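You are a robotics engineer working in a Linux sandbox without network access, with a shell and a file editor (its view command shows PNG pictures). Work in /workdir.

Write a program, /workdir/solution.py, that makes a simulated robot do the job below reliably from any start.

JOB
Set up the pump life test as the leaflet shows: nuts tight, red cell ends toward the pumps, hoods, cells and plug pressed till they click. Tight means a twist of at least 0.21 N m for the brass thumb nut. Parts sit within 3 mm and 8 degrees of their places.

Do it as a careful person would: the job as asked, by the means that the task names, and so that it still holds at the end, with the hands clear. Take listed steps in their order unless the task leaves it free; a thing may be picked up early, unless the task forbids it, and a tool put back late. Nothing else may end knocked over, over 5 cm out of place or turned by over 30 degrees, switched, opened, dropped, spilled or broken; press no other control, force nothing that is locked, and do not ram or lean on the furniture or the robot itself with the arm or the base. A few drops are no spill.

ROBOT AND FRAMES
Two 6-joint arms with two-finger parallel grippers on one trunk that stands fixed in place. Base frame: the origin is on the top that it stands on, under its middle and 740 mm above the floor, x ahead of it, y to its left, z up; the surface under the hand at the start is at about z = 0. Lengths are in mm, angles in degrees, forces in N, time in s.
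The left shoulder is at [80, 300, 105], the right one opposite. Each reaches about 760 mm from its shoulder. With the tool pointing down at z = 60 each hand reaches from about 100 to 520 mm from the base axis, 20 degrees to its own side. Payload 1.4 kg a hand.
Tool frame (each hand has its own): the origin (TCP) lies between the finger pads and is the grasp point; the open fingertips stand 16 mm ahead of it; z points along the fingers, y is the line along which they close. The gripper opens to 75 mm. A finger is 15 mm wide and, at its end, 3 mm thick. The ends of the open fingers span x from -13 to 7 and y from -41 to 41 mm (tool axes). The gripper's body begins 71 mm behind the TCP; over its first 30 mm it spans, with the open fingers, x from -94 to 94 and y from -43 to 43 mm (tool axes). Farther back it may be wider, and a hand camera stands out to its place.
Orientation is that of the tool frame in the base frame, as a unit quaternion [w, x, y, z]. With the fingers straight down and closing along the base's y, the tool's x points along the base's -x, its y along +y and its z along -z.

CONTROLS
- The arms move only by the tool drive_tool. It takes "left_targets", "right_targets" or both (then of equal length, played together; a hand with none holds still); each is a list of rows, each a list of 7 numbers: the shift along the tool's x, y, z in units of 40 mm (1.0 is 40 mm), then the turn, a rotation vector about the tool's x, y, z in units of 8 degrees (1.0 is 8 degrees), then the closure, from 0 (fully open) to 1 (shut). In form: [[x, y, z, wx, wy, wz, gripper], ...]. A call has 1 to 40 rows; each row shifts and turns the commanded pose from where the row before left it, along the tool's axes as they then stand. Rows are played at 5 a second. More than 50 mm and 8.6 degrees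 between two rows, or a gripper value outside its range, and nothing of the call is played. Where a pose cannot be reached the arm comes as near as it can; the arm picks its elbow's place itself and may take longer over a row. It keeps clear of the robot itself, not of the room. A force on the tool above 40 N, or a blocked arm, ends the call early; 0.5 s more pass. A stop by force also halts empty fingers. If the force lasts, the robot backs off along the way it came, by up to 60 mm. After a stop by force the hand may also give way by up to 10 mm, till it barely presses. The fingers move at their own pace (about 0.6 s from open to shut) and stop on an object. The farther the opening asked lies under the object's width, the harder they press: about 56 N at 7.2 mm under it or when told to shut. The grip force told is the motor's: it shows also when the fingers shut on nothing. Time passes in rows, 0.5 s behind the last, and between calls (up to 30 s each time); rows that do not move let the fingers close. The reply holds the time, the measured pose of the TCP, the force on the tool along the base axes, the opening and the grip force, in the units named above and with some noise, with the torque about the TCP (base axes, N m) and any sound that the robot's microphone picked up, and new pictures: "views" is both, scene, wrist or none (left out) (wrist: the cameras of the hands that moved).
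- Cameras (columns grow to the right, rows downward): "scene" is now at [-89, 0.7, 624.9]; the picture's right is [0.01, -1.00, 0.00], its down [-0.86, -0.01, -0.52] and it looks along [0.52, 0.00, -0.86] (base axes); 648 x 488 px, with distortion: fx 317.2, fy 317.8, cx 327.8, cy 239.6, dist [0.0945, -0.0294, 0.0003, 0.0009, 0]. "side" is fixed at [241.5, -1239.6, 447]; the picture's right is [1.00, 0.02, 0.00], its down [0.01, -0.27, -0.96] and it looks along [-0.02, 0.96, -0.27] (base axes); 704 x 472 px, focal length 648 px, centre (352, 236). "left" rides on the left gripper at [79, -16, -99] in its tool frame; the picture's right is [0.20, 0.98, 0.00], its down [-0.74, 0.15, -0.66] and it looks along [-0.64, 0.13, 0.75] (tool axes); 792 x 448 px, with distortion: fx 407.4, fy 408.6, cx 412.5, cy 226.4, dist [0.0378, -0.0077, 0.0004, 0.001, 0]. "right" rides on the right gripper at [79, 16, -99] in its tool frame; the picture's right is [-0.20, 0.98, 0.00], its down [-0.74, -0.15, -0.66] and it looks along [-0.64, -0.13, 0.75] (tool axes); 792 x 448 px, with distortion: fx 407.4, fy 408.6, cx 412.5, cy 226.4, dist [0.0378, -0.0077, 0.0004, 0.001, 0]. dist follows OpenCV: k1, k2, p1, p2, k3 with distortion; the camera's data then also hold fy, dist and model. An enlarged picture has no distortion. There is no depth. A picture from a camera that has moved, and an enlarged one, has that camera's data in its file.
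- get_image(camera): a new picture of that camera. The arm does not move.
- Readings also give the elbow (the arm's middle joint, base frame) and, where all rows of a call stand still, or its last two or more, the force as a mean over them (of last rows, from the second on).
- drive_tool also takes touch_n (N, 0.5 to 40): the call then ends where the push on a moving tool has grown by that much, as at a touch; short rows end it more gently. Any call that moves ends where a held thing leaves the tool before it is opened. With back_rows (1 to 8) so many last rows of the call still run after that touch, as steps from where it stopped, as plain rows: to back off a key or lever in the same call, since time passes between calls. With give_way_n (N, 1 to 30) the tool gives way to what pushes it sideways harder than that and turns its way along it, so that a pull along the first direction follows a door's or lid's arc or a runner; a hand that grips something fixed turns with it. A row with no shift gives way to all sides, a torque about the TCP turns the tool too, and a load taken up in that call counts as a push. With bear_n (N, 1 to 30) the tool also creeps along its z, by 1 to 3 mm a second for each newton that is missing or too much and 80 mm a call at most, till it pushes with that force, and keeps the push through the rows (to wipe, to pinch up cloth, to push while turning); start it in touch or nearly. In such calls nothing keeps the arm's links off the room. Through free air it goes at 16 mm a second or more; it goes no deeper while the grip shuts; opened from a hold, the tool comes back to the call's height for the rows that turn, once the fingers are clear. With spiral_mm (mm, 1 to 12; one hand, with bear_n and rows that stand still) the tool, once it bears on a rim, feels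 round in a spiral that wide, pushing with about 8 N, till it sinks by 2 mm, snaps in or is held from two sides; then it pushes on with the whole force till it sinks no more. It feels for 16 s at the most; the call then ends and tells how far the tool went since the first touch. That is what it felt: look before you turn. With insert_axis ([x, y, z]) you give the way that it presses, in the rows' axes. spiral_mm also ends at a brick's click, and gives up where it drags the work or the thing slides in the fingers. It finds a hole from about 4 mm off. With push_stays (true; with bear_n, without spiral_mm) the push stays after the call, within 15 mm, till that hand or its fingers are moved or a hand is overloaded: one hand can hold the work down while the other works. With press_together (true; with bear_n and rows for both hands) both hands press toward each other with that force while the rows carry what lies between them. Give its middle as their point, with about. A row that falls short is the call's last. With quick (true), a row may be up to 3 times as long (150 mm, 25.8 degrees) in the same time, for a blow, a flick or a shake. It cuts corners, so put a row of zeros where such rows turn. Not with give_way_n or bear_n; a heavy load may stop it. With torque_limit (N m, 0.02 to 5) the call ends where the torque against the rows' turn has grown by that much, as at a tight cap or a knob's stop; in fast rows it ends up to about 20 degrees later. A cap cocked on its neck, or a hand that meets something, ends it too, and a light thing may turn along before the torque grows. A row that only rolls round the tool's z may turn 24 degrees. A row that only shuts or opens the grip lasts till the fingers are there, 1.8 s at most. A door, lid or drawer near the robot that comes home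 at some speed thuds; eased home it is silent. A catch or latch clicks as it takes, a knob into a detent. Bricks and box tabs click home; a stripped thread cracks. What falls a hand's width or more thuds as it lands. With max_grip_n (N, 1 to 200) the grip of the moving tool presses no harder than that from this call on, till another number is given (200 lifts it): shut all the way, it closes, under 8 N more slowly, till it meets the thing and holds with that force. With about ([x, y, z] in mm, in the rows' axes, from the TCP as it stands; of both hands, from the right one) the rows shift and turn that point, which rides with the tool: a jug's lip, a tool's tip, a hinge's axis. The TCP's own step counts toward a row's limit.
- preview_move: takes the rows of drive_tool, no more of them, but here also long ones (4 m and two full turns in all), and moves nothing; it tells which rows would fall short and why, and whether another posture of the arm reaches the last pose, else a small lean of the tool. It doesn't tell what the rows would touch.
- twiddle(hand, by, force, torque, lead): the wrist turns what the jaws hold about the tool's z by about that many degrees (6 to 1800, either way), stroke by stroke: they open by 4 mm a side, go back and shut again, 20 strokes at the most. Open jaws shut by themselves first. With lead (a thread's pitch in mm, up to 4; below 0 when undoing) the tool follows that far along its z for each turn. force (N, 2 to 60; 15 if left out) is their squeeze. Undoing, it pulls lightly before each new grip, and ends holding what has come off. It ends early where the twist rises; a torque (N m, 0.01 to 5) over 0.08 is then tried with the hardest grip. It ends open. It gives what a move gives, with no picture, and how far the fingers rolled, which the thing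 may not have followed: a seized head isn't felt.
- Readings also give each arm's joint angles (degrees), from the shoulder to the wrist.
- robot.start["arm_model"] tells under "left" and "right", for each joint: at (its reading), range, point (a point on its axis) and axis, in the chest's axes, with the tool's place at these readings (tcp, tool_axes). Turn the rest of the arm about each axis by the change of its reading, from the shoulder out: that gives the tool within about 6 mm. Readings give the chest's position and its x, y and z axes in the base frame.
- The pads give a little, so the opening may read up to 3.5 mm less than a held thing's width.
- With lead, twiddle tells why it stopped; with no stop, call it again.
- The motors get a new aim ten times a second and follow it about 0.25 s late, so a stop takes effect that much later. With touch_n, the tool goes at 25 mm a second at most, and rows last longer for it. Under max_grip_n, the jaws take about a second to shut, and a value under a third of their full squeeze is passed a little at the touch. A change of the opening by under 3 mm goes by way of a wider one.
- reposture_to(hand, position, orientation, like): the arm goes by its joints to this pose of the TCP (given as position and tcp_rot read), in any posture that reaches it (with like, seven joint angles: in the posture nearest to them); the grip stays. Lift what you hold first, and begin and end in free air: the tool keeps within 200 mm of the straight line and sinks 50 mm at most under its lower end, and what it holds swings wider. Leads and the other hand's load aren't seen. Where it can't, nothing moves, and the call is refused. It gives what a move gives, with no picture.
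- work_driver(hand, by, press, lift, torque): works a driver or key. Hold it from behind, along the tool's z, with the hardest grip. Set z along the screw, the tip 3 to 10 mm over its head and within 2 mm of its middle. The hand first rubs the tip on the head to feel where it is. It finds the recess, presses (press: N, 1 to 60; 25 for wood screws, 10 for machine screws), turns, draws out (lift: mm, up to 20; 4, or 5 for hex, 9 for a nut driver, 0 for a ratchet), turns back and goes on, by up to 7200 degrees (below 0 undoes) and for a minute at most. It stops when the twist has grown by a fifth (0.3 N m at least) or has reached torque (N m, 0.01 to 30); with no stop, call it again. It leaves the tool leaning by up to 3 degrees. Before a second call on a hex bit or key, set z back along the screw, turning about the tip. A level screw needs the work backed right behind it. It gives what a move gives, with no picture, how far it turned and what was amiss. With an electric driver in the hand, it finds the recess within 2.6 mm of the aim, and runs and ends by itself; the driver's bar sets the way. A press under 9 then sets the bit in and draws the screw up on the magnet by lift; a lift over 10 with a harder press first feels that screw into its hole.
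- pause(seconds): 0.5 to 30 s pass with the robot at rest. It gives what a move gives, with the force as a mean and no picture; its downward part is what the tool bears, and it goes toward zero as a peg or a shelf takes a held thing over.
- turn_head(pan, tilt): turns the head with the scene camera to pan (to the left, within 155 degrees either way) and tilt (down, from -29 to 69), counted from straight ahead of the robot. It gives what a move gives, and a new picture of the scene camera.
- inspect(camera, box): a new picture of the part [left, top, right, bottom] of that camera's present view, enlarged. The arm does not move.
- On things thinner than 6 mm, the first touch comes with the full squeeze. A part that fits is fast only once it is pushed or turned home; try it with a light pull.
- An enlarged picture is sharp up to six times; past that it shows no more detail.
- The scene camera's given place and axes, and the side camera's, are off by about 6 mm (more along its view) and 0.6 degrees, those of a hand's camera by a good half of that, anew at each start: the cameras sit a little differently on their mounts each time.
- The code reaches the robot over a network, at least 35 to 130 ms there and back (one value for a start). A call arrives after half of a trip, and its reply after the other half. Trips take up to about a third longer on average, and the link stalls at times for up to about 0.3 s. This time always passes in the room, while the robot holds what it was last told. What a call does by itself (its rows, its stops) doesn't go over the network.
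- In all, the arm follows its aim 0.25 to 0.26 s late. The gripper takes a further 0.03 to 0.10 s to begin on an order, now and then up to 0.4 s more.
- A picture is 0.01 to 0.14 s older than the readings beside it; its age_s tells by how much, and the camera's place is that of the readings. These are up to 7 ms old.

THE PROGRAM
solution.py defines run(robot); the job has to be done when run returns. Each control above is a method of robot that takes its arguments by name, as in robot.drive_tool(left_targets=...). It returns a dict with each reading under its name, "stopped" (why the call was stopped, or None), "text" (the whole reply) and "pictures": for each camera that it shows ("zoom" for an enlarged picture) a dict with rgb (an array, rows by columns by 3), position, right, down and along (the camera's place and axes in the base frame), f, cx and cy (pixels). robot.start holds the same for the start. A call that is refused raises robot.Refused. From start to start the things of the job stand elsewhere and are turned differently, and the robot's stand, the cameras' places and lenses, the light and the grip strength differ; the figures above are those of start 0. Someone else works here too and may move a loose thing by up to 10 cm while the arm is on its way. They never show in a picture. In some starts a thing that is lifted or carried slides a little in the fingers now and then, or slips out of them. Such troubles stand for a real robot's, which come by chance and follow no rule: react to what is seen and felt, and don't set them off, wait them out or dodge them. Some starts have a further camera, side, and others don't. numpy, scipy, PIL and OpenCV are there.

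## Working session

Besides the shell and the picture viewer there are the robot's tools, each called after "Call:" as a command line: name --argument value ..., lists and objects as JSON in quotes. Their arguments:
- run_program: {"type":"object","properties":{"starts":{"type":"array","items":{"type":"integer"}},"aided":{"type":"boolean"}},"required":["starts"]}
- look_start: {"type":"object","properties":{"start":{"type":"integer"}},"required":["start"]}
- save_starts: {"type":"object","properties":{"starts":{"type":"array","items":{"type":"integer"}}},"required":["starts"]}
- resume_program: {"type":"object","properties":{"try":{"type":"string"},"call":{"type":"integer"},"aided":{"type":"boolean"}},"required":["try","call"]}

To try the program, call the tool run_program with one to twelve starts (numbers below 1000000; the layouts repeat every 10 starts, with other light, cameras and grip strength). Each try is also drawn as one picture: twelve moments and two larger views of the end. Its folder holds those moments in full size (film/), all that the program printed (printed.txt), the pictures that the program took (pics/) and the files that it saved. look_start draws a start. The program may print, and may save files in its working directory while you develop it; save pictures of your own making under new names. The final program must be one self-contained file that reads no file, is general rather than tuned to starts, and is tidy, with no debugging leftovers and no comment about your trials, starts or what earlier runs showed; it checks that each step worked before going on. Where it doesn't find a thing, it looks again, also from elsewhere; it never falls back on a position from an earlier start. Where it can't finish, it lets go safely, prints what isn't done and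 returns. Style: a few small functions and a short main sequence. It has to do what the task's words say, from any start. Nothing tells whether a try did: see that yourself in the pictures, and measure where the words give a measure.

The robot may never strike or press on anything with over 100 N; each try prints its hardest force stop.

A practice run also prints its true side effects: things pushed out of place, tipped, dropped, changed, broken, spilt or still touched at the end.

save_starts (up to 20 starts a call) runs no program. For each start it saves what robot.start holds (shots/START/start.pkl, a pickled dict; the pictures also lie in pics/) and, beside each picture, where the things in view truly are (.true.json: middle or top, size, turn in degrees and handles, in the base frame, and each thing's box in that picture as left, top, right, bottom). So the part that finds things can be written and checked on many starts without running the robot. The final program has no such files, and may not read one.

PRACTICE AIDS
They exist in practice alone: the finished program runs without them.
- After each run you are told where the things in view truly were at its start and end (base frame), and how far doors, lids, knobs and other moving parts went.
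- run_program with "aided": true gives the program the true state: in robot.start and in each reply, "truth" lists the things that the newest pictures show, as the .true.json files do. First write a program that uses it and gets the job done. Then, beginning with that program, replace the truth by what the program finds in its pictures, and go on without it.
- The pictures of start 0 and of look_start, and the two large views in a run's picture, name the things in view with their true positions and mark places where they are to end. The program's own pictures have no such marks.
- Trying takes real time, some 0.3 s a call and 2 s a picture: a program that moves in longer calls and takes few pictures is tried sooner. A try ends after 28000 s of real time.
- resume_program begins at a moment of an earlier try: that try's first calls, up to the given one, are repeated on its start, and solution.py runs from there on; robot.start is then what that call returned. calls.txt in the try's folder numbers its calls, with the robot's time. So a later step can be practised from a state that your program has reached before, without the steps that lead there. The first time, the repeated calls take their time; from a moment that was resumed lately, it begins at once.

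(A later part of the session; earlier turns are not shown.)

Call:
run_program --starts '[100,101,102]'

```text
start 100: the program ran to its end; ended at 495 s after 295 calls; force stops 0; side effects: lt bar is still touched; picture: runs/012_start100/film.png
truly, at the start (base frame, mm): clamp bar middle [470.0, -3.0, 20.0], turned -89.0 degrees; contact socket middle [166.0, 268.0, 13.0], turned -88.0 degrees; green-banded pump middle [390.0, 275.0, 55.0], turned -90.0 degrees; contact socket middle [151.0, 137.0, 13.0], turned -119.0 degrees; green-banded pump middle [450.0, 275.0, 55.0], turned -20.0 degrees; contact socket middle [300.0, 299.0, 13.0], turned -96.0 degrees; green-banded pump middle [390.0, 215.0, 55.0], turned 50.0 degrees; contact socket middle [294.0, 186.0, 13.0], turned -80.0 degrees; green-banded pump middle [450.0, 215.0, 55.0], turned 120.0 degrees; blue battery cell middle [450.0, -198.0, 13.0], turned -90.0 degrees; mist hood middle [119.0, -139.0, 25.0], turned -59.0 degrees; blue battery cell middle [450.0, -244.0, 13.0], turned 90.0 degrees; mist hood middle [174.0, -175.0, 25.0], turned -73.0 degrees; blue battery cell middle [450.0, -290.0, 13.0], turned 90.0 degrees; mist hood middle [288.0, -196.0, 25.0], turned -112.0 degrees; blue battery cell middle [450.0, -336.0, 13.0], turned -90.0 degrees
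truly, at the end (base frame, mm): clamp bar middle [349.0, -4.0, 111.0], turned -90.0 degrees; contact socket middle [166.0, 268.0, 13.0], turned -88.0 degrees; green-banded pump middle [390.0, 275.0, 55.0], turned -90.0 degrees; contact socket middle [151.0, 137.0, 13.0], turned -119.0 degrees; green-banded pump middle [450.0, 275.0, 55.0], turned -20.0 degrees; contact socket middle [300.0, 299.0, 13.0], turned -96.0 degrees; green-banded pump middle [390.0, 215.0, 55.0], turned 50.0 degrees; contact socket middle [294.0, 186.0, 13.0], turned -80.0 degrees; green-banded pump middle [450.0, 215.0, 55.0], turned 120.0 degrees; blue battery cell middle [274.0, 20.0, 22.0], turned -90.0 degrees; mist hood middle [119.0, -139.0, 25.0], turned -59.0 degrees; blue battery cell middle [274.0, -80.0, 22.0], turned -90.0 degrees; mist hood middle [174.0, -175.0, 25.0], turned -73.0 degrees; blue battery cell middle [274.0, -30.0, 22.0], turned -90.0 degrees; mist hood middle [288.0, -196.0, 25.0], turned -112.0 degrees; blue battery cell middle [274.0, 70.0, 22.0], turned -90.0 degrees

start 101: the program ran to its end; ended at 293 s after 194 calls; force stops 1, the hardest at 52 N; side effects: none; picture: runs/012_start101/film.png
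truly, at the start (base frame, mm): clamp bar middle [420.0, 45.0, 20.0], turned -90.0 degrees; contact socket middle [137.0, 330.0, 13.0], turned -82.0 degrees; green-banded pump middle [340.0, 325.0, 55.0], turned -90.0 degrees; contact socket middle [131.0, 213.0, 13.0], turned -100.0 degrees; green-banded pump middle [400.0, 325.0, 55.0], turned -20.0 degrees; contact socket middle [194.0, 246.0, 13.0], turned -68.0 degrees; green-banded pump middle [340.0, 265.0, 55.0], turned 50.0 degrees; contact socket middle [267.0, 269.0, 13.0], turned -95.0 degrees; green-banded pump middle [400.0, 265.0, 55.0], turned 120.0 degrees; blue battery cell middle [400.0, -148.0, 13.0], turned -90.0 degrees; mist hood middle [148.0, -124.0, 25.0], turned -82.0 degrees; blue battery cell middle [400.0, -194.0, 13.0], turned 90.0 degrees; mist hood middle [151.0, -254.0, 25.0], turned -53.0 degrees; blue battery cell middle [403.0, -255.0, 13.0], turned 90.0 degrees; mist hood middle [154.0, -180.0, 25.0], turned -86.0 degrees; blue battery cell middle [400.0, -286.0, 13.0], turned -90.0 degrees
truly, at the end (base frame, mm): clamp bar middle [420.0, 45.0, 20.0], turned -90.0 degrees; contact socket middle [137.0, 330.0, 13.0], turned -82.0 degrees; green-banded pump middle [340.0, 325.0, 55.0], turned -90.0 degrees; contact socket middle [131.0, 213.0, 13.0], turned -100.0 degrees; green-banded pump middle [400.0, 325.0, 55.0], turned -20.0 degrees; contact socket middle [194.0, 246.0, 13.0], turned -68.0 degrees; green-banded pump middle [340.0, 265.0, 55.0], turned 50.0 degrees; contact socket middle [267.0, 269.0, 13.0], turned -95.0 degrees; green-banded pump middle [400.0, 265.0, 55.0], turned 120.0 degrees; blue battery cell middle [224.0, 70.0, 22.0], turned -90.0 degrees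; mist hood middle [148.0, -124.0, 25.0], turned -82.0 degrees; blue battery cell middle [400.0, -194.0, 13.0], turned 90.0 degrees; mist hood middle [151.0, -254.0, 25.0], turned -53.0 degrees; blue battery cell middle [224.0, 20.0, 22.0], turned -90.0 degrees; mist hood middle [154.0, -180.0, 25.0], turned -86.0 degrees; blue battery cell middle [224.0, 120.0, 22.0], turned -90.0 degrees

start 102: the program ran to its end; ended at 910 s after 533 calls; force stops 0; side effects: none; picture: runs/012_start102/film.png
truly, at the start (base frame, mm): clamp bar middle [470.0, -5.0, 20.0], turned -90.0 degrees; contact socket middle [150.0, 241.0, 13.0], turned -88.0 degrees; green-banded pump middle [390.0, 275.0, 55.0], turned -90.0 degrees; contact socket middle [156.0, 110.0, 13.0], turned -78.0 degrees; green-banded pump middle [450.0, 275.0, 55.0], turned -20.0 degrees; contact socket middle [277.0, 271.0, 13.0], turned -68.0 degrees; green-banded pump middle [390.0, 215.0, 55.0], turned 50.0 degrees; contact socket middle [291.0, 204.0, 13.0], turned -85.0 degrees; green-banded pump middle [450.0, 215.0, 55.0], turned 120.0 degrees; blue battery cell middle [450.0, -198.0, 13.0], turned -90.0 degrees; mist hood middle [181.0, -186.0, 25.0], turned -56.0 degrees; blue battery cell middle [450.0, -244.0, 13.0], turned 90.0 degrees; mist hood middle [238.0, -269.0, 25.0], turned -76.0 degrees; blue battery cell middle [457.0, -275.0, 13.0], turned 90.0 degrees; mist hood middle [351.0, -194.0, 25.0], turned -92.0 degrees; blue battery cell middle [439.0, -336.0, 13.0], turned -91.0 degrees
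truly, at the end (base frame, mm): clamp bar middle [350.0, -6.0, 86.0], turned -90.0 degrees; contact socket middle [150.0, 241.0, 13.0], turned -88.0 degrees; green-banded pump middle [390.0, 275.0, 55.0], turned -90.0 degrees; contact socket middle [156.0, 110.0, 13.0], turned -78.0 degrees; green-banded pump middle [450.0, 275.0, 55.0], turned -20.0 degrees; contact socket middle [277.0, 271.0, 13.0], turned -68.0 degrees; green-banded pump middle [390.0, 215.0, 55.0], turned 50.0 degrees; contact socket middle [291.0, 204.0, 13.0], turned -85.0 degrees; green-banded pump middle [450.0, 215.0, 55.0], turned 120.0 degrees; blue battery cell middle [274.0, 20.0, 22.0], turned -90.0 degrees; mist hood middle [350.0, -31.0, 112.0], turned -25.0 degrees; blue battery cell middle [274.0, -30.0, 22.0], turned -90.0 degrees; mist hood middle [350.0, 19.0, 112.0], turned -23.0 degrees; blue battery cell middle [274.0, -80.0, 22.0], turned -90.0 degrees; mist hood middle [350.0, -81.0, 112.0], turned -77.0 degrees; blue battery cell middle [274.0, 70.0, 22.0], turned -90.0 degrees
```

```bash
cd /workdir; grep -v -e '  settle' -e travel -e glide runs/012_start102/log.txt | cut -c1-190 | awk 'NR>4' | head -70
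```

```text
[59 85s 107r] MOVE plug right True 0.72 [ 314.68 -250.34    0.  ] [ 267.56 -138.13   14.6 ]
[62 91s 113r] refind plug 1.0 63.0 moved [-0.35 -0.33 -0.    0.    0.   -0.  ] z -0.16
[65 96s 118r] gripped plug 20.8 36.0 [-1.15  0.27  0.47 -0.04  0.27  0.05]
[69 102s 126r] drift 0.77 573.07 [-0.02 -0.26 -0.09  0.08  0.01  0.04]
[69 102s 126r] hold plug (0.99, 37, array([-0.04, -0.11,  0.08, -0.  ,  0.02,  0.  ])) (0.99, 37, array([-0.3 , -0.17,  0.5 , -0.01, -0.04,  0.01]))
[69 102s 126r] line up [-1.13  0.46 -2.03 -0.06  0.16  0.13]
[75 113s 142r] DIP plug 0 5.2 [-0.46 -0.51  5.8  -0.56  1.16  0.01]
[77 116s 145r] push 5 [-0.17 -0.57  4.97  0.11 -0.09  0.02] [-0.4 -1.1  8. ] clicks 0
[77 116s 145r] LOWERED plug 4.97
[79 118s 148r] push 8 [-0.71 -0.63  4.07  0.01 -0.11  0.11] [-0.7 -0.1 10. ] clicks 0
[80 119s 150r]    REPLY {'heard': 'snap'} F [ 0.   0.3 10.8] M [ 0.07 -0.09  0.03] gap 20.8
[80 119s 150r] push 12 [-0.69 -0.92 -0.65 -0.42  0.33  0.16] [ 0.   0.3 10.8] clicks 0
[81 120s 152r]    force [ 1.4  0.7 15.1]
[81 120s 152r] push 16 [-0.89 -1.53 -1.26 -0.55  0.32  0.11] [ 1.4  0.7 15.1] clicks 0
[82 122s 154r]    force [-0.3  0.2 18.9]
[82 122s 154r] push 20 [-1.93 -2.39 -2.25 -0.77  0.56  0.17] [-0.3  0.2 18.9] clicks 0
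[83 123s 156r]    force [ 1.4  1.1 19.9]
[83 123s 156r] push 24 [-3.32 -3.98 -4.46 -1.16  0.87  0.12] [ 1.4  1.1 19.9] clicks 0
[84 124s 158r]    force [-1.3  1.  24. ]
[84 124s 158r] push 28 [-4.31 -4.87 -5.97 -1.36  1.06  0.18] [-1.3  1.  24. ] clicks 0
[85 126s 161r] push 4 [-0.35 -0.73 -0.54 -0.16 -0.02  0.07] [0.  0.4 4.3] clicks 0
[90 130s 168r] drift 0.74 558.6 [ 0.4  -0.3   0.25 -0.01 -0.   -0.09]
[90 130s 168r] SEATED plug 1.0 [ 0.17  0.1   0.26 -0.    0.   -0.  ]
[90 130s 168r] MOVE cell right True 3.07 [ 436.16 -345.57   13.2 ] [271.72  60.87  21.8 ]
[93 136s 175r] refind cell 0.9 77.0 moved [-1.15 -0.59 -0.    0.    0.    0.04] z 12.92
[98 144s 182r] gripped cell 13.1 35.0 [ 0.07  0.31  0.62 -0.08  0.17  0.05]
[102 151s 192r] drift 0.83 743.1 [-0.39  0.04 -0.04  0.12  0.    0.12]
[102 151s 192r] hold cell (0.9, 44, array([-0.19, -0.07, -0.08, -0.02,  0.03, -0.08])) (0.9, 45, array([ 0.29,  0.09, -0.83, -0.02,  0.4 , -0.12]))
[102 151s 192r] line up [ 0.29  0.32  2.51 -0.01 -0.11 -0.28]
[104 155s 196r] DIP cell 0 6.66 [-0.42 -0.61  6.34 -0.65  0.53  0.04]
[106 158s 200r] push 5 [-0.26 -0.47  4.46  0.11  0.14  0.09] [-0.5 -1.1  4.9] clicks 0
[106 158s 200r] LOWERED cell 4.46
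[108 159s 203r] push 8 [-0.24 -0.79  3.12  0.11  0.08  0.1 ] [-0.9 -1.7  8.7] clicks 0
[109 161s 205r]    REPLY {'heard': 'snap'} F [-0.9 -0.8 11. ] M [ 0.05 -0.08  0.01] gap 13.1
[109 161s 205r] push 12 [-0.68 -0.81 -1.25 -0.27  0.43  0.12] [-0.9 -0.8 11. ] clicks 0
[110 162s 206r]    force [-1.3  0.8 14.6]
[110 162s 206r] push 16 [-0.97 -1.45 -2.   -0.4   0.45  0.12] [-1.3  0.8 14.6] clicks 0
[111 163s 208r]    force [-1.4 -0.5 19. ]
[111 163s 208r] push 20 [-1.39 -2.06 -2.6  -0.53  0.55  0.2 ] [-1.4 -0.5 19. ] clicks 0
[112 165s 209r]    force [-0.5  1.2 21.8]
[112 165s 209r] push 24 [-2.46 -3.89 -4.57 -0.89  0.79  0.21] [-0.5  1.2 21.8] clicks 0
[113 166s 211r]    force [-0.4  0.8 24.8]
[113 166s 211r] push 28 [-2.9  -4.88 -7.96 -1.46  1.07  0.2 ] [-0.4  0.8 24.8] clicks 0
[114 168s 214r] push 4 [-0.18 -0.52 -0.64 -0.2   0.22  0.13] [ 0.  -0.1  5. ] clicks 0
[119 172s 220r] drift 0.81 748.83 [ 0.02 -0.26 -0.19 -0.08 -0.03  0.1 ]
[119 172s 220r] SEATED cell 0.79 [-0.51  0.17  0.77  0.    0.    0.56]
[119 172s 220r] MOVE cell right True 2.87 [ 447.81 -207.49   13.2 ] [271.68  10.87  21.8 ]
[122 178s 227r] refind cell 0.92 79.0 moved [-1.44  0.15 -0.01 -0.    0.01 -0.02] z 12.53
[127 186s 235r] gripped cell 13.1 34.8 [-1.19 -0.4   0.32 -0.17  0.4   0.02]
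[131 192s 245r] drift 0.81 909.88 [ 0.03 -0.25 -0.1   0.1  -0.02  0.14]
[131 192s 246r] hold cell (0.91, 45, array([-0.17,  0.09, -0.01,  0.  ,  0.19,  0.02])) (0.91, 45, array([ 0.09,  0.14, -0.4 ,  0.02,  0.51,  0.12]))
[131 192s 246r] line up [-0.57  1.05  2.05  0.1  -0.37  0.04]
[136 202s 259r] DIP cell 0 5.55 [-0.59 -1.21  7.45 -0.17  0.83 -0.18]
[138 205s 263r] push 5 [-0.1  -0.71  3.73  0.17  0.25 -0.1 ] [0.5 1.7 7.8] clicks 0
[138 205s 263r] LOWERED cell 3.73
[140 206s 266r] push 8 [-0.14 -1.02  3.35  0.    0.29 -0.08] [-0.3  1.2  9.5] clicks 0
[141 208s 268r]    REPLY {'heard': 'snap'} F [-0.5  0.6 10.7] M [ 0.   -0.07  0.  ] gap 13.1
[141 208s 268r] push 12 [-0.3  -1.26 -0.8  -0.1   0.36 -0.03] [-0.5  0.6 10.7] clicks 0
[142 209s 270r]    force [ 0.1 -0.5 14.7]
[142 209s 270r] push 16 [-0.88 -1.75 -1.65 -0.15  0.5  -0.01] [ 0.1 -0.5 14.7] clicks 0
[143 210s 272r]    force [-0.5 -1.1 17.9]
[143 210s 272r] push 20 [-2.03 -2.34 -2.23 -0.36  0.6   0.1 ] [-0.5 -1.1 17.9] clicks 0
[144 212s 275r]    force [-0.5 -1.1 21.7]
[144 212s 275r] push 24 [-2.67 -3.51 -3.37 -0.69  0.78  0.12] [-0.5 -1.1 21.7] clicks 0
[145 213s 277r]    force [ 0.1  0.9 25.4]
[145 213s 277r] push 28 [-3.46 -4.94 -6.34 -1.28  1.13  0.06] [ 0.1  0.9 25.4] clicks 0
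[146 215s 279r] push 4 [-0.69 -0.64 -0.36 -0.03  0.29  0.02] [0.2 0.3 4.5] clicks 0
[151 219s 285r] drift 0.81 859.92 [-0.01 -0.1   0.08  0.03 -0.   -0.06]
[151 219s 285r] SEATED cell 0.76 [-0.51  0.1   0.67  0.    0.    0.15]
[151 219s 295r] MOVE cell right False 4.03 [ 447.01 -253.5    13.2 ] [150.    0.    7.2]
```

View /workdir/runs/012_start102/film.png

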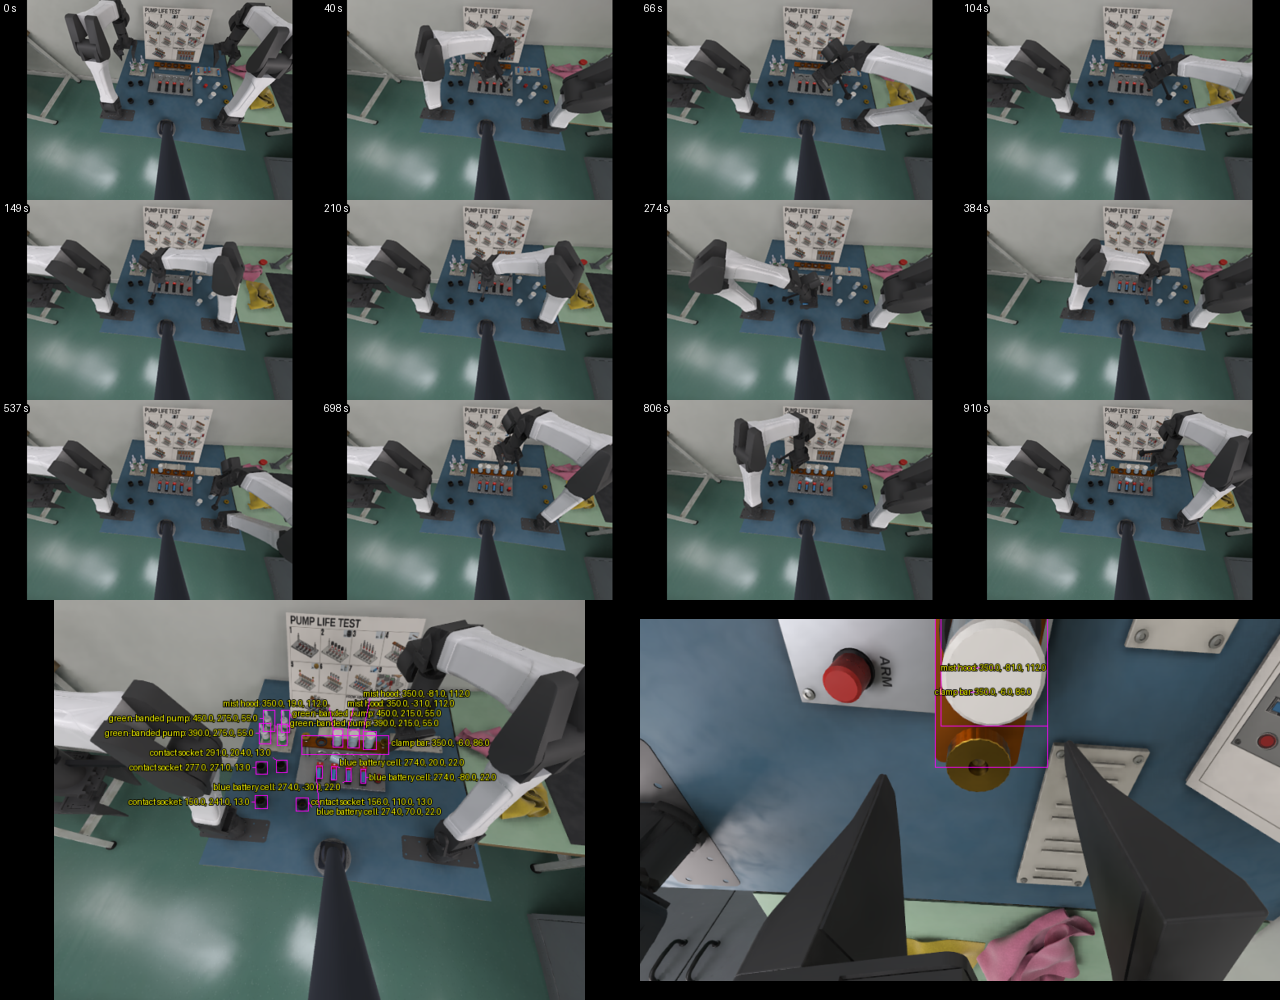

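```bash
cd /workdir && grep -e MOVE -e DIP -e LOWERED -e SEATED -e FAILED -e REPLY -e twiddle -e refind -e gripped runs/012_start102/log.txt | cut -c1-210 | awk 'NR>21'
```

```text
[151 219s 295r] MOVE cell right False 4.03 [ 447.01 -253.5    13.2 ] [150.    0.    7.2]
[154 234s 309r] refind cell 0.66 58.0 moved [-0.8  -1.32  0.    0.    0.   -0.1 ] z 14.2
[160 244s 320r] gripped cell 13.1 37.4 [ 0.54  0.47  0.97 -0.11 -0.18 -0.04]
[169 260s 345r] MOVE cell left True 2.71 [150.    0.    7.2] [271.64 -39.13  21.8 ]
[173 274s 360r] refind cell 0.92 83.0 moved [-0.71 -0.52  0.01 -0.    0.   -0.12] z 7.89
[177 280s 367r] gripped cell 13.4 34.3 [ 0.63  1.21  0.09  0.2  -0.02  0.15]
[185 294s 388r] DIP cell 0 4.87 [-0.66  0.9   8.13  0.65  0.11 -0.03]
[187 297s 392r] LOWERED cell 5.01
[189 299s 395r]    REPLY {'heard': 'snap'} F [ 0.9 -0.8  7.6] M [ 0.08  0.01 -0.04] gap 13.4
[200 312s 414r] SEATED cell 0.8 [-0.8  -0.03  0.86  0.    0.    0.14]
[200 312s 418r] MOVE cell right False 4.24 [ 453.91 -284.45   13.2 ] [150.    0.    7.2]
[204 327s 433r] refind cell 0.69 61.0 moved [-0.84 -0.04  0.    0.    0.   -0.01] z 14.08
[209 336s 443r] gripped cell 13.1 34.8 [-0.71  0.03 -0.05  0.09  0.19  0.08]
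[218 351s 464r] MOVE cell left True 3.05 [150.    0.    7.2] [271.6  -89.13  21.8 ]
[222 366s 479r] refind cell 0.93 82.0 moved [ 1.26 -1.14  0.01 -0.    0.   -0.07] z 7.73
[225 370s 483r] gripped cell 13.1 34.3 [-0.02  0.69  0.19  0.18 -0.15 -0.05]
[232 383s 503r] DIP cell 0 5.05 [-0.76  0.38  7.95  0.54  0.18 -0.06]
[234 386s 508r] LOWERED cell 5.12
[237 388s 514r]    REPLY {'heard': 'snap'} F [-1.1  1.6 11.2] M [-0.08  0.02 -0.07] gap 13.1
[247 400s 532r] SEATED cell 0.78 [-0.87 -0.08  1.08  0.    0.   -0.07]
[247 400s 532r] MOVE bar left True 3.16 [467.71 -14.39  14.  ] [347.66 -14.19  80.  ]
[250 406s 540r] refind bar 0.95 856.02 moved [-0.16  0.04 -0.07 -0.03  0.01 -0.12] z 13.74
[255 414s 550r] gripped bar 41.6 35.2 [ 0.83 -0.6   0.07  0.08 -0.   -0.16]
[275 446s 597r] DIP bar 0 0.92 [-0.54 -0.46 24.08 -0.21 -0.07 -0.12]
[287 467s 625r] DIP bar 1 8.19 [-0.13  0.38 16.81  0.57  0.36  0.05]
[289 470s 630r] LOWERED bar 2.26
[295 475s 637r] SEATED bar 0.95 [-0.55  0.09  1.43  0.12 -0.02 -0.21]
[295 475s 637r] MOVE hood right True 1.58 [ 312.14 -312.3     0.  ] [347.72  60.81  87.  ]
[299 487s 650r] refind hood 0.95 124.0 moved [-0.79 -0.4   0.02 -0.01  0.02 -0.  ] z 0.81
[303 494s 657r] gripped hood 27.8 35.5 [-0.78  0.41  0.74 -0.03  0.21 -0.08]
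[312 510s 686r]    REPLY {'heard': 'snap'} F [-1.5  0.   2.9] M [-0.03 -0.04  0.01] gap 27.8
[312 510s 686r] DIP hood 0 5.69 [-0.31 -0.09 -0.69 -0.43  0.83 -0.17]
[314 512s 691r] LOWERED hood -1.7
[327 526s 715r] SEATED hood 0.97 [ 0.35  0.27  0.14 -0.01  0.01 -0.  ]
[327 526s 715r] MOVE hood right True 1.09 [ 235.73 -278.65    0.  ] [347.68  10.81  87.  ]
[330 532s 720r] refind hood 0.87 111.0 moved [-0.33 -0.56  0.02 -0.    0.01  0.  ] z 0.94
[333 537s 725r] gripped hood 28.2 35.5 [ 1.28 -0.74 -0.27 -0.13  0.11  0.1 ]
[341 551s 747r] DIP hood 0 1.8 [-0.35 -0.37  3.2  -0.01  0.63  0.14]
[345 556s 756r] DIP hood 1 4.59 [ 0.3  -0.09  0.41 -0.34  0.86  0.03]
[346 557s 758r]    REPLY {'heard': 'snap'} F [2.5 2.1 0.7] M [0.09 0.05 0.02] gap 27.8
[347 558s 760r] LOWERED hood -0.9
[360 573s 785r] SEATED hood 0.85 [ 0.57  0.4  -0.35 -0.    0.01  0.  ]
[360 573s 785r] MOVE hood right True 0.84 [ 178.65 -195.73    0.  ] [347.64 -39.19  87.  ]
[363 578s 789r] refind hood 0.9 116.53 moved [-0.38  0.06  0.02 -0.01  0.01 -0.  ] z 1.01
[377 604s 812r] gripped hood 27.8 35.0 [-1.12 -1.34  0.53 -0.52  0.9   0.11]
[392 631s 851r]    REPLY {'heard': 'snap'} F [-3.4 -3.9  0.8] M [ 0.22 -0.02 -0.01] gap 27.8
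[392 631s 851r] DIP hood 0 4.82 [-1.16 -0.42  0.18 -1.06  0.77 -0.18]
[394 633s 855r] LOWERED hood 0.09
[407 648s 877r] SEATED hood 0.8 [ 0.52  0.24 -0.36  0.    0.01  0.  ]
[407 648s 877r] MOVE hood right True 0.85 [ 348.96 -203.41    0.  ] [347.6  -89.19  87.  ]
[410 652s 882r] refind hood 0.9 114.0 moved [-0.73  0.41  0.01 -0.01  0.01  0.  ] z 0.59
[421 672s 897r] gripped hood 27.8 35.6 [-0.95 -0.44  0.31 -0.48  0.29  0.26]
[427 681s 912r] DIP hood 0 5.0 [-0.32 -0.27 -0.   -0.72  0.75 -0.11]
[429 684s 917r]    REPLY {'heard': 'snap'} F [0.6 1.  5.2] M [0.1  0.04 0.01] gap 27.8
[429 684s 917r] LOWERED hood -0.92
[442 698s 943r] SEATED hood 0.65 [ 0.36  0.06 -0.2   0.    0.   -0.  ]
[442 698s 945r] MOVE nut right False 3.75 [ 207.82 -365.92    0.  ] [150.   0.   0.]
[445 706s 951r] refind nut 0.96 77.0 moved [-0.85 -1.08  0.   -0.   -0.   -0.  ] z 0.21
[452 718s 963r] gripped nut 26.2 35.8 [ 0.27 -0.02  0.49  0.05  0.61  0.29]
[461 734s 987r] MOVE nut left True 2.76 [150.   0.   0.] [347.76 109.81  87.  ]
[465 748s 1002r] refind nut 0.92 75.28 moved [-1.35 -1.14  0.   -0.   -0.    0.  ] z 0.2
[472 760s 1014r] gripped nut 26.6 35.6 [-0.28 -1.4   0.56 -0.45  0.51  0.23]
[478 772s 1036r] DIP nut 0 5.19 [ 0.18  0.25 12.81  0.13  0.63 -0.19]
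[480 775s 1040r] LOWERED nut -5.45
[482 806s 1076r]    REPLY {'stopped': 'it has come off its thread and is still held', 'heard': 'pop, thud', 'fingers rolled': 81.0, 'strokes': 3} F [ 0.6 -0.5  0.2] M [-0.03  0.05  0.01] gap 26.6
[482 806s 1076r] twiddle time_s: 806.5
[488 811s 1083r] SEATED nut 0.14 [ 1.01  1.58  0.77 -0.    0.    0.  ]
[488 811s 1083r] MOVE nut right True 3.21 [ 317.37 -374.53    0.  ] [ 347.56 -138.19   87.  ]
[492 821s 1094r] refind nut 0.0 0.0 moved [0. 0. 0. 0. 0. 0.] z 0.0
[492 821s 1094r] FAILED the nut is no longer where it was Traceback (most recent call last):
    bench.refind(arm.look(), part, doubt)
  File "solution.py", line 991, in refind
[496 824s 1101r] MOVE nut right True 3.19 [ 318.72 -310.83    0.  ] [ 347.56 -138.19   87.  ]
[499 831s 1107r] refind nut 0.95 76.0 moved [-0.36  0.24 -0.    0.    0.    0.  ] z -0.38
[511 854s 1126r] gripped nut 26.2 35.6 [-1.02  0.25  0.34  0.12  0.93 -0.03]
[523 875s 1157r] DIP nut 0 8.1 [-0.66 -0.74  9.9  -1.08  1.8  -0.09]
[525 878s 1161r] LOWERED nut -1.7
[527 905s 1197r]    REPLY {'stopped': 'the arm has no room for the strokes', 'fingers rolled': 45.0, 'strokes': 4} F [3.  2.2 0.5] M [-0.06  0.05  0.09] gap 27.2
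[527 905s 1197r] twiddle time_s: 904.9
[533 910s 1203r] SEATED nut 0.08 [-0.82 -0.08  1.34  0.   -0.    0.  ]
```

```bash
cd /workdir && grep -v -e '  settle' runs/012_start101/log.txt | cut -c1-200 | tail -32; echo; grep -v -e '  settle' -e glide runs/012_start100/log.txt | cut -c1-200 | tail -32
```

```text
[178 267s 355r] push 24 [-2.02 -2.71 -2.87 -0.49  0.34  0.19] [-0.8 -0.9 20.8] clicks 0
[179 268s 357r]    force [-0.1  0.5 24.7]
[179 268s 357r] push 28 [-2.8  -4.73 -6.91 -1.19  0.63  0.19] [-0.1  0.5 24.7] clicks 0
[180 270s 359r] push 4 [-1.08 -0.47 -0.73  0.19  0.07  0.25] [-0.8  1.   3. ] clicks 0
[183 273s 363r] glide [-0.69 -0.85 17.89] miss [-0.04  1.78  3.24  0.43 -0.18  0.11]
[185 274s 365r] drift 0.86 810.68 [ 0.6  -0.28  0.13 -0.08 -0.1  -0.02]
[185 274s 365r] SEATED cell 0.92 [ 0.84 -0.28  1.46 -0.   -0.   -0.03]
[185 274s 366r] MOVE cell right True 7.92 [ 401.15 -186.21   13.2 ] [225.93 -21.65  21.8 ]
[185 274s 366r] travel [ 14.62  30.85  -5.74 -23.53   1.49 -15.34] rows 31 spare 1.0
[188 284s 376r] refind cell 0.74 70.0 moved [ 0.16 -0.64  0.    0.    0.    0.06] z 11.18
[190 286s 379r] glide [ -0.98  -0.17 -17.84] miss [-0.02  0.15 -2.63  0.02  0.12 -0.02]
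[192 290s 383r] gripped cell 18.4 36.6 [-0.79  0.2  -0.55  0.07  0.33  0.02]
[193 291s 384r] glide [ 0.  0. 18.] miss [ 0.94  0.23 17.27  0.12 -0.48 -0.  ]
[193 291s 385r] travel [ 64.05   7.33  22.71 -28.87   1.61 115.56] rows 31 spare 1.0
[194 293s 387r]    REPLY {'stopped': 'stopped in row 5 (right hand): the force on the tool passed its limit at 52 N (the readings are from after the stop); the commanded pose is now the measured one',
[194 293s 387r] FAILED the right arm was stopped: stopped in row 5 (right hand): the force on the tool passed its limit at 52 N (the readings are from after the stop); the commanded pose is now the me
    line_up(arm, raised(goal, kind.depth + HOVER))
    ~~~~~~~^^^^^^^^^^^^^^^^^^^^^^^^^^^^^^^^^^^^^^^
  File "solution.py", line 1114, in line_up
    arm.reach(goal @ inv(arm.hold))
    ~~~~~~~~~^^^^^^^^^^^^^^^^^^^^^^
  File "solution.py", line 756, in reach
    self.travel(posture)
    ~~~~~~~~~~~^^^^^^^^^
  File "solution.py", line 709, in travel
    self.move(best)
    ~~~~~~~~~^^^^^^
  File "solution.py", line 632, in move
    raise Failed(f"the {self.name} arm was stopped: {stop}")
<run_path>.Failed: the right arm was stopped: stopped in row 5 (right hand): the force on the tool passed its limit at 52 N (the readings are from after the stop); the commanded pose is now the measur

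[194 293s 387r] END

[250 413s 547r] travel [-33.56  50.83 -42.21 -22.05 -18.52 -48.21] rows 15 spare 1.0
[253 419s 555r] refind bar 0.94 712.83 moved [-0.87  0.39 -0.08 -0.    0.01 -0.01] z 13.66
[274 460s 596r] gripped bar 41.7 32.9 [ 0.66 -0.19  0.38 -0.28  0.41 -0.02]
[275 462s 598r] travel [-43.1   24.75 -18.44 -22.3  -16.84 -39.  ] rows 7 spare 0.8
[278 466s 605r] drift 0.94 452.21 [1.16 1.15 0.12 0.2  0.04 0.15]
[278 466s 605r] hold bar (0.87, 727, array([ 0.18, -0.06,  0.3 ,  0.06,  0.02, -0.09])) (0.87, 728, array([ 0.17, -0.06,  0.32,  0.06,  0.02, -0.1 ]))
[278 466s 605r] line up [-1.69 -2.53  7.01 -1.37 -1.21 -0.18]
[281 469s 611r] drift 0.94 452.85 [-0.02 -0.05  0.47  0.1  -0.06 -0.05]
[281 469s 611r] hold bar (0.84, 710, array([ 0.  , -0.01, -0.01,  0.05,  0.  , -0.01])) (0.84, 711, array([ 0.01, -0.01, -0.01,  0.07,  0.  , -0.02]))
[281 469s 611r] line up [-0.64 -1.46  5.87 -1.04 -0.86  0.07]
[284 473s 617r] drift 0.94 449.88 [-0.21 -0.35  0.34  0.03 -0.01 -0.1 ]
[284 473s 617r] hold bar (0.85, 716, array([ 0.01,  0.  , -0.01,  0.02,  0.01, -0.01])) (0.85, 716, array([ 0.01,  0.  , -0.01,  0.03,  0.01, -0.01]))
[284 473s 617r] line up [-0.15 -1.02  5.46 -1.05 -0.87 -0.  ]
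[295 495s 647r] FAILED something is in the left hand's way n
    do_move(arms, bench, kind)
    ~~~~~~~^^^^^^^^^^^^^^^^^^^
  File "solution.py", line 1219, in do_move
    (seat if direct else put_down)(move)
    ~~~~~~~~~~~~~~~~~~~~~~~~~~~~~~^^^^^^
  File "solution.py", line 1185, in seat
    engage(arm, move.goal)
    ~~~~~~^^^^^^^^^^^^^^^^
  File "solution.py", line 1144, in engage
    sunk = arm.dip(hand, apply(arm.hold, kind.marks), HOVER - 2, 8)
  File "solution.py", line 769, in dip
    self.settle(over, points, across=0.6, height=3)
    ~~~~~~~~~~~^^^^^^^^^^^^^^^^^^^^^^^^^^^^^^^^^^^^
  File "solution.py", line 751, in settle
    raise Failed(f"something is in the {self.name} hand's way")
<run_path>.Failed: something is in the left hand's way

[295 495s 647r] END
```

```bash
cd /workdir && sed -n '/^\[363 /,/^\[392 /p' runs/012_start102/log.txt | cut -c1-130; sed -n '/^\[259 /,/^\[275 /p' runs/012_start102/log.txt | cut -c1-170
```

```text
[363 578s 789r] refind hood 0.9 116.53 moved [-0.38  0.06  0.02 -0.01  0.01 -0.  ] z 1.01
[364 579s 790r]   settle 1.71 -3.13 [ 0.98  0.06  0.62 -0.26 -0.34 -0.88]
[365 581s 792r]   settle 2.16 0.1 [ 0.48 -1.04  0.63 -0.78 -0.12 -0.61]
[366 583s 794r]   settle 1.06 -0.12 [ 0.63 -0.75  0.49 -0.57 -0.6  -0.6 ]
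[367 584s 795r] glide [  0.61   0.68 -29.19] miss [-0.86  1.33 -0.95  0.25 -0.26 -0.07]
[367 584s 795r]   settle 2.0 -1.92 [ 0.55 -0.23  0.56 -0.6  -0.16 -0.64]
[368 586s 797r]   settle 1.69 -0.21 [ 0.41 -0.74  0.53 -0.74 -0.6  -0.37]
[369 588s 798r]   settle 1.39 -0.12 [ 0.37 -0.82  0.54 -0.68 -0.57 -0.22]
[370 590s 800r]   settle 1.66 -0.1 [ 0.6  -0.72  0.5  -0.69 -0.67 -0.67]
[371 592s 801r]   settle 1.53 0.62 [ 0.25 -1.25  0.64 -0.77 -0.6  -0.29]
[372 594s 803r]   settle 1.51 0.52 [ 0.46 -1.18  0.6  -0.76 -0.48 -0.41]
[373 596s 804r]   settle 1.43 0.18 [ 0.23 -0.96  0.55 -0.71 -0.37 -0.21]
[374 598s 807r]   settle 1.65 -0.05 [ 0.34 -0.6   0.41 -0.65 -0.35 -0.34]
[375 600s 808r]   settle 1.84 -0.21 [ 0.35 -0.62  0.49 -0.73 -0.53 -0.44]
[377 604s 812r] gripped hood 27.8 35.0 [-1.12 -1.34  0.53 -0.52  0.9   0.11]
[378 605s 814r] glide [ 0.  0. 18.] miss [ 0.3   1.42 -1.26 -0.02  0.08 -0.33]
[378 605s 814r] travel [ 41.38  17.66 -15.36 -22.6    3.35   2.75] rows 9 spare 1.0
[381 610s 821r] drift 0.88 481.25 [ 0.99 -0.18  0.08  0.15 -0.09  0.15]
[381 610s 821r] hold hood (0.44, 43, array([-0.35,  0.38, -0.17, -0.02,  0.5 ,  0.03])) (0.56, 55, array([ 0.36,  0.54, -2.01, -0.
[381 610s 821r] line up [-0.1  -1.   -2.27  0.12 -0.17 -0.2 ]
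[382 611s 823r] glide [ -0.76  -1.47 -25.29] miss [ 0.66 -0.05  0.47  0.34 -0.53  0.01]
[382 611s 823r]   settle 1.06 0.52 [-0.03 -0.46  0.63 -0.76 -0.06  0.1 ]
[383 613s 826r]   settle 1.97 0.61 [-0.14 -0.52  0.68 -0.99  0.24  0.04]
[384 615s 829r]   settle 1.91 1.23 [-0.   -0.43  0.47 -0.83  0.13  0.18]
[385 617s 831r]   settle 1.31 0.92 [-0.09 -0.47  0.54 -0.73  0.19  0.22]
[386 619s 834r]   settle 1.91 1.11 [-0.   -0.43  0.49 -0.85  0.13  0.18]
[387 621s 837r]   settle 2.01 1.82 [-0.17 -0.38  0.26 -0.66  0.16  0.19]
[388 623s 839r]   settle 2.76 1.69 [-0.19 -0.41  0.35 -0.86  0.23  0.19]
[389 625s 843r]   settle 2.37 1.72 [-0.17 -0.36  0.28 -0.73  0.29  0.31]
[390 627s 845r]   settle 1.61 0.43 [-0.25 -0.41  0.57 -0.82  0.21  0.16]
[392 631s 851r]    REPLY {'heard': 'snap'} F [-3.4 -3.9  0.8] M [ 0.22 -0.02 -0.01] gap 27.8
[259 420s 559r] drift 0.94 460.97 [ 0.06  0.75  0.16  0.22 -0.12  0.28]
[259 420s 559r] hold bar (0.92, 864, array([-0.99, -0.  , -1.47,  0.04, -0.04, -0.08])) (0.92, 861, array([-0.92, -0.02, -1.6 ,  0.2 , -0.02, -0.15]))
[259 420s 559r] line up [ 1.46 -2.85  7.8  -1.25 -0.74 -0.16]
[260 421s 561r] glide [ 1.33 -2.61  7.71] miss [ 0.32 -1.16  4.33 -0.81 -0.41 -0.01]
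[262 423s 565r] drift 0.93 464.21 [ 0.11  0.22  0.54  0.1  -0.09 -0.01]
[262 423s 565r] hold bar (0.91, 857, array([ 0.05, -0.02, -0.12,  0.1 ,  0.01, -0.05])) (0.92, 858, array([ 0.07, -0.02, -0.14,  0.16,  0.01, -0.07]))
[262 423s 565r] line up [ 1.7  -2.38  8.07 -1.08 -0.61  0.16]
[263 425s 567r] glide [ 1.57 -2.18  8.  ] miss [ 0.97 -1.24  4.04 -0.76 -0.45  0.05]
[265 427s 571r] drift 0.95 465.0 [ 0.11 -0.14  0.37  0.02 -0.1  -0.02]
[265 427s 572r] hold bar (0.89, 831, array([ 0.01, -0.01, -0.01,  0.07,  0.01, -0.02])) (0.89, 831, array([ 0.01, -0.01, -0.03,  0.11,  0.01, -0.04]))
[265 427s 572r] line up [ 0.92 -1.21  5.56 -0.61 -0.27  0.13]
[265 427s 572r]   settle 1.25 -4.68 [-0.05 -1.27  3.12 -3.32 -0.26  0.18]
[266 429s 575r]   settle 1.43 5.58 [ 0.05 -0.64 -0.22  0.08 -0.44 -0.17]
[267 431s 578r]   settle 0.72 5.83 [ 0.   -0.55 -0.45  0.3  -0.18 -0.01]
[268 433s 581r]   settle 0.39 4.55 [ 0.13 -0.24 -0.67  0.72 -0.18 -0.05]
[269 435s 583r]   settle 0.87 4.57 [ 0.14 -0.24 -0.65  0.69 -0.32 -0.11]
[270 437s 586r]   settle 0.92 4.42 [ 0.12 -0.17 -0.72  0.61 -0.23 -0.26]
[271 439s 589r]   settle 1.16 3.43 [-0.07 -0.04 -0.73  0.88 -0.22  0.12]
[272 441s 591r]   settle 0.41 4.4 [-0.06  0.02 -1.03  1.   -0.11  0.11]
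[273 443s 593r]   settle 1.77 3.16 [ 0.04 -0.13 -0.47  0.16  0.08  0.04]
[275 446s 597r] DIP bar 0 0.92 [-0.54 -0.46 24.08 -0.21 -0.07 -0.12]
```

```bash
cd /workdir && sed -n '/^\[299 /,/^\[363 /p' runs/012_start102/log.txt | grep -v -e force -e drift -e 'hold ' | cut -c1-120 | awk 'NR<14 || NR>22'; sed -n '/^\[407 /,/^\[425 /p' runs/012_start102/log.txt | grep -e settle| cut -c1-120 | head -5;  sed -n '/^\[496 /,/^\[511 /p' runs/012_start102/log.txt | grep -e settle| cut -c1-120 | head
```

```text
[299 487s 650r] refind hood 0.95 124.0 moved [-0.79 -0.4   0.02 -0.01  0.02 -0.  ] z 0.81
[300 488s 651r]   settle 2.04 -0.29 [-0.13 -0.4   0.34  0.17  0.11  0.02]
[301 490s 653r]   settle 0.65 0.2 [-0.18 -0.4   0.35 -0.42  0.01  0.07]
[302 492s 654r] glide [  0.28  -0.57 -28.84] miss [ 0.77 -0.41  0.16  0.02 -0.19  0.08]
[302 492s 654r]   settle 1.12 -0.83 [-0.22  0.05  0.17 -0.44  0.16  0.21]
[303 494s 657r] gripped hood 27.8 35.5 [-0.78  0.41  0.74 -0.03  0.21 -0.08]
[304 495s 659r] glide [ 0.  0. 18.] miss [ 0.01 -0.07  1.41 -0.02  0.15 -0.01]
[304 495s 659r] travel [ 50.83  38.2  -46.64 -12.73   0.12  -6.36] rows 13 spare 0.17
[307 500s 670r] line up [-1.44 -1.14 -2.78  0.32 -0.37 -0.22]
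[308 502s 673r] glide [ -2.15  -1.76 -25.83] miss [-1.85  0.21  3.22  0.3  -0.18  0.46]
[308 502s 673r]   settle 1.82 3.25 [-0.   -0.52  0.19  0.    0.22  0.29]
[309 504s 676r]   settle 0.88 2.45 [ 0.01 -0.56  0.49 -0.54 -0.25  0.11]
[310 506s 680r]   settle 1.47 3.54 [-0.02 -0.51  0.16 -0.41 -0.46  0.07]
[319 518s 702r] push 20 [-0.83 -1.8  -4.21 -0.65  0.51  0.07] [ 0.1  1.1 19.1] clicks 0
[320 519s 704r] push 24 [-1.16 -3.06 -6.19 -1.02  0.6  -0.  ] [-2.2 -1.  19.7] clicks 0
[321 520s 707r] push 28 [-1.41 -3.54 -9.33 -1.55  1.    0.  ] [-1.8 -0.7 23.9] clicks 0
[322 522s 709r] push 4 [ 0.24 -0.15 -1.46 -0.06  0.12 -0.01] [-1.1 -0.9  0.9] clicks 0
[325 526s 713r] glide [ 0.27 -0.77 29.27] miss [ 0.01 -1.75 -3.2  -0.41  0.07 -0.12]
[327 526s 715r] SEATED hood 0.97 [ 0.35  0.27  0.14 -0.01  0.01 -0.  ]
[327 526s 715r] MOVE hood right True 1.09 [ 235.73 -278.65    0.  ] [347.68  10.81  87.  ]
[327 526s 715r] travel [ 10.95 -30.68  48.61 -37.4   -5.65 -19.66] rows 12 spare 2.05
[330 532s 720r] refind hood 0.87 111.0 moved [-0.33 -0.56  0.02 -0.    0.01  0.  ] z 0.94
[331 533s 721r]   settle 1.42 -1.16 [ 0.04  0.03  0.16  0.22 -0.03  0.07]
[332 535s 723r] glide [ -1.57  -0.48 -30.14] miss [-1.29  0.35  1.26  0.12 -0.08 -0.12]
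[332 535s 723r]   settle 1.44 0.27 [ 0.27 -0.49  0.15  0.23  0.08 -0.29]
[333 537s 725r] gripped hood 28.2 35.5 [ 1.28 -0.74 -0.27 -0.13  0.11  0.1 ]
[334 538s 728r] glide [ 0.  0. 18.] miss [-1.52 -0.25 -0.01 -0.07  0.43 -0.01]
[334 538s 728r] travel [ 46.5   26.3  -27.28 -20.34   1.65  -2.11] rows 12 spare 1.0
[337 543s 735r] line up [-1.42  1.22 -3.42  0.7  -0.48 -0.15]
[338 545s 738r] glide [ -2.23   0.32 -26.43] miss [-1.18  1.61 -0.17  0.09 -0.03  0.05]
[338 545s 738r]   settle 2.04 -0.16 [ 0.16  0.02  0.04 -0.13 -0.09 -0.17]
[339 547s 742r]   settle 1.11 -0.13 [ 0.18 -0.    0.1  -0.28 -0.67 -0.19]
[340 549s 744r]   settle 0.55 -0.95 [ 0.2   0.09  0.15 -0.22 -0.57 -0.12]
[341 551s 747r] DIP hood 0 1.8 [-0.35 -0.37  3.2  -0.01  0.63  0.14]
[343 552s 750r] glide [-0.56 -0.06  9.3 ] miss [ 0.12  1.92  2.17  0.28 -0.47  0.06]
[343 552s 750r]   settle 2.22 0.26 [ 0.21 -1.19  1.97 -2.1  -0.15 -0.15]
[344 554s 753r]   settle 0.25 0.8 [ 0.13 -0.43  0.52 -0.46 -0.47 -0.07]
[345 556s 756r] DIP hood 1 4.59 [ 0.3  -0.09  0.41 -0.34  0.86  0.03]
[346 557s 758r]    REPLY {'heard': 'snap'} F [2.5 2.1 0.7] M [0.09 0.05 0.02] gap 27.8
[346 557s 758r] glide [-0.94 -0.16 -0.45] miss [-0.95  0.36  0.33  0.03 -0.42  0.04]
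[347 558s 760r] push 5 [ 0.83 -0.9  -0.9  -0.24  0.34 -0.08] [2.3 1.7 6.2] clicks 0
[347 558s 760r] LOWERED hood -0.9
[349 560s 764r] push 8 [ 0.82 -1.2  -1.39 -0.34  0.3  -0.09] [0.6 1.  7.6] clicks 0
[350 561s 766r] push 12 [ 0.63 -1.56 -1.76 -0.45  0.33  0.03] [0.5 0.8 9.9] clicks 0
[351 562s 768r] push 16 [ 0.55 -1.67 -2.28 -0.53  0.39  0.04] [ 0.3  2.2 15.3] clicks 0
[352 564s 771r] push 20 [-0.02 -2.69 -3.08 -0.81  0.54 -0.03] [ 0.9  0.7 18.5] clicks 0
[353 565s 774r] push 24 [-1.03 -4.1  -5.28 -1.18  0.8  -0.06] [ 0.4 -0.8 21.3] clicks 0
[354 567s 776r] push 28 [-0.99 -4.54 -8.74 -1.76  1.02 -0.07] [ 1.2  0.2 23.3] clicks 0
[355 568s 779r] push 4 [ 0.66 -0.97 -1.06 -0.29  0.17 -0.  ] [-1.  -1.3  1.8] clicks 0
[358 572s 783r] glide [ 0.26 -0.52 29.2 ] miss [ 0.28 -0.47 -2.76 -0.15 -0.06 -0.04]
[360 573s 785r] SEATED hood 0.85 [ 0.57  0.4  -0.35 -0.    0.01  0.  ]
[360 573s 785r] MOVE hood right True 0.84 [ 178.65 -195.73    0.  ] [347.64 -39.19  87.  ]
[360 573s 785r] travel [ 45.   -34.48  49.93 -33.34  -9.07 -30.55] rows 10 spare 2.81
[363 578s 789r] refind hood 0.9 116.53 moved [-0.38  0.06  0.02 -0.01  0.01 -0.  ] z 1.01
[411 653s 882r]   settle 1.83 -1.12 [-0.26 -0.24  0.53 -0.51 -0.06  0.05]
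[412 655s 884r]   settle 1.94 0.0 [-0.25 -0.1   0.23 -0.73  0.57  0.05]
[413 657s 885r]   settle 1.19 -0.56 [-0.26 -0.19  0.4  -0.69  0.6   0.05]
[414 659s 886r]   settle 1.67 -0.93 [-0.19  0.12  0.1  -0.49  0.15  0.05]
[415 661s 887r]   settle 1.78 0.9 [-0.12 -0.24  0.19 -0.63  0.41  0.07]
[500 832s 1108r]   settle 1.31 -1.13 [ 0.01 -0.31  0.63 -0.35  0.02  0.13]
[501 834s 1109r]   settle 0.79 -2.74 [ 0.06 -0.04  0.71 -0.58 -0.1   0.08]
[502 836s 1111r]   settle 1.04 -0.6 [-0.08 -0.57  0.7  -0.96 -0.1   0.2 ]
[503 838s 1112r]   settle 1.17 -0.54 [-0.06 -0.67  0.78 -1.06  0.01  0.07]
[504 840s 1114r]   settle 2.27 -0.65 [ 0.06 -0.53  0.64 -1.18 -0.1   0.06]
[505 842s 1115r]   settle 0.82 -0.15 [-0.02 -0.61  0.6  -0.83  0.01  0.04]
[506 844s 1117r]   settle 0.96 -0.12 [-0.02 -0.58  0.59 -0.85  0.01  0.04]
[507 846s 1118r]   settle 0.96 -0.06 [ 0.01 -0.63  0.63 -0.84  0.13  0.01]
[508 848s 1120r]   settle 0.77 -0.05 [-0.1  -0.65  0.65 -0.84  0.01  0.11]
[509 850s 1121r]   settle 0.96 0.01 [ 0.03 -0.58  0.59 -0.85  0.02 -0.02]
```

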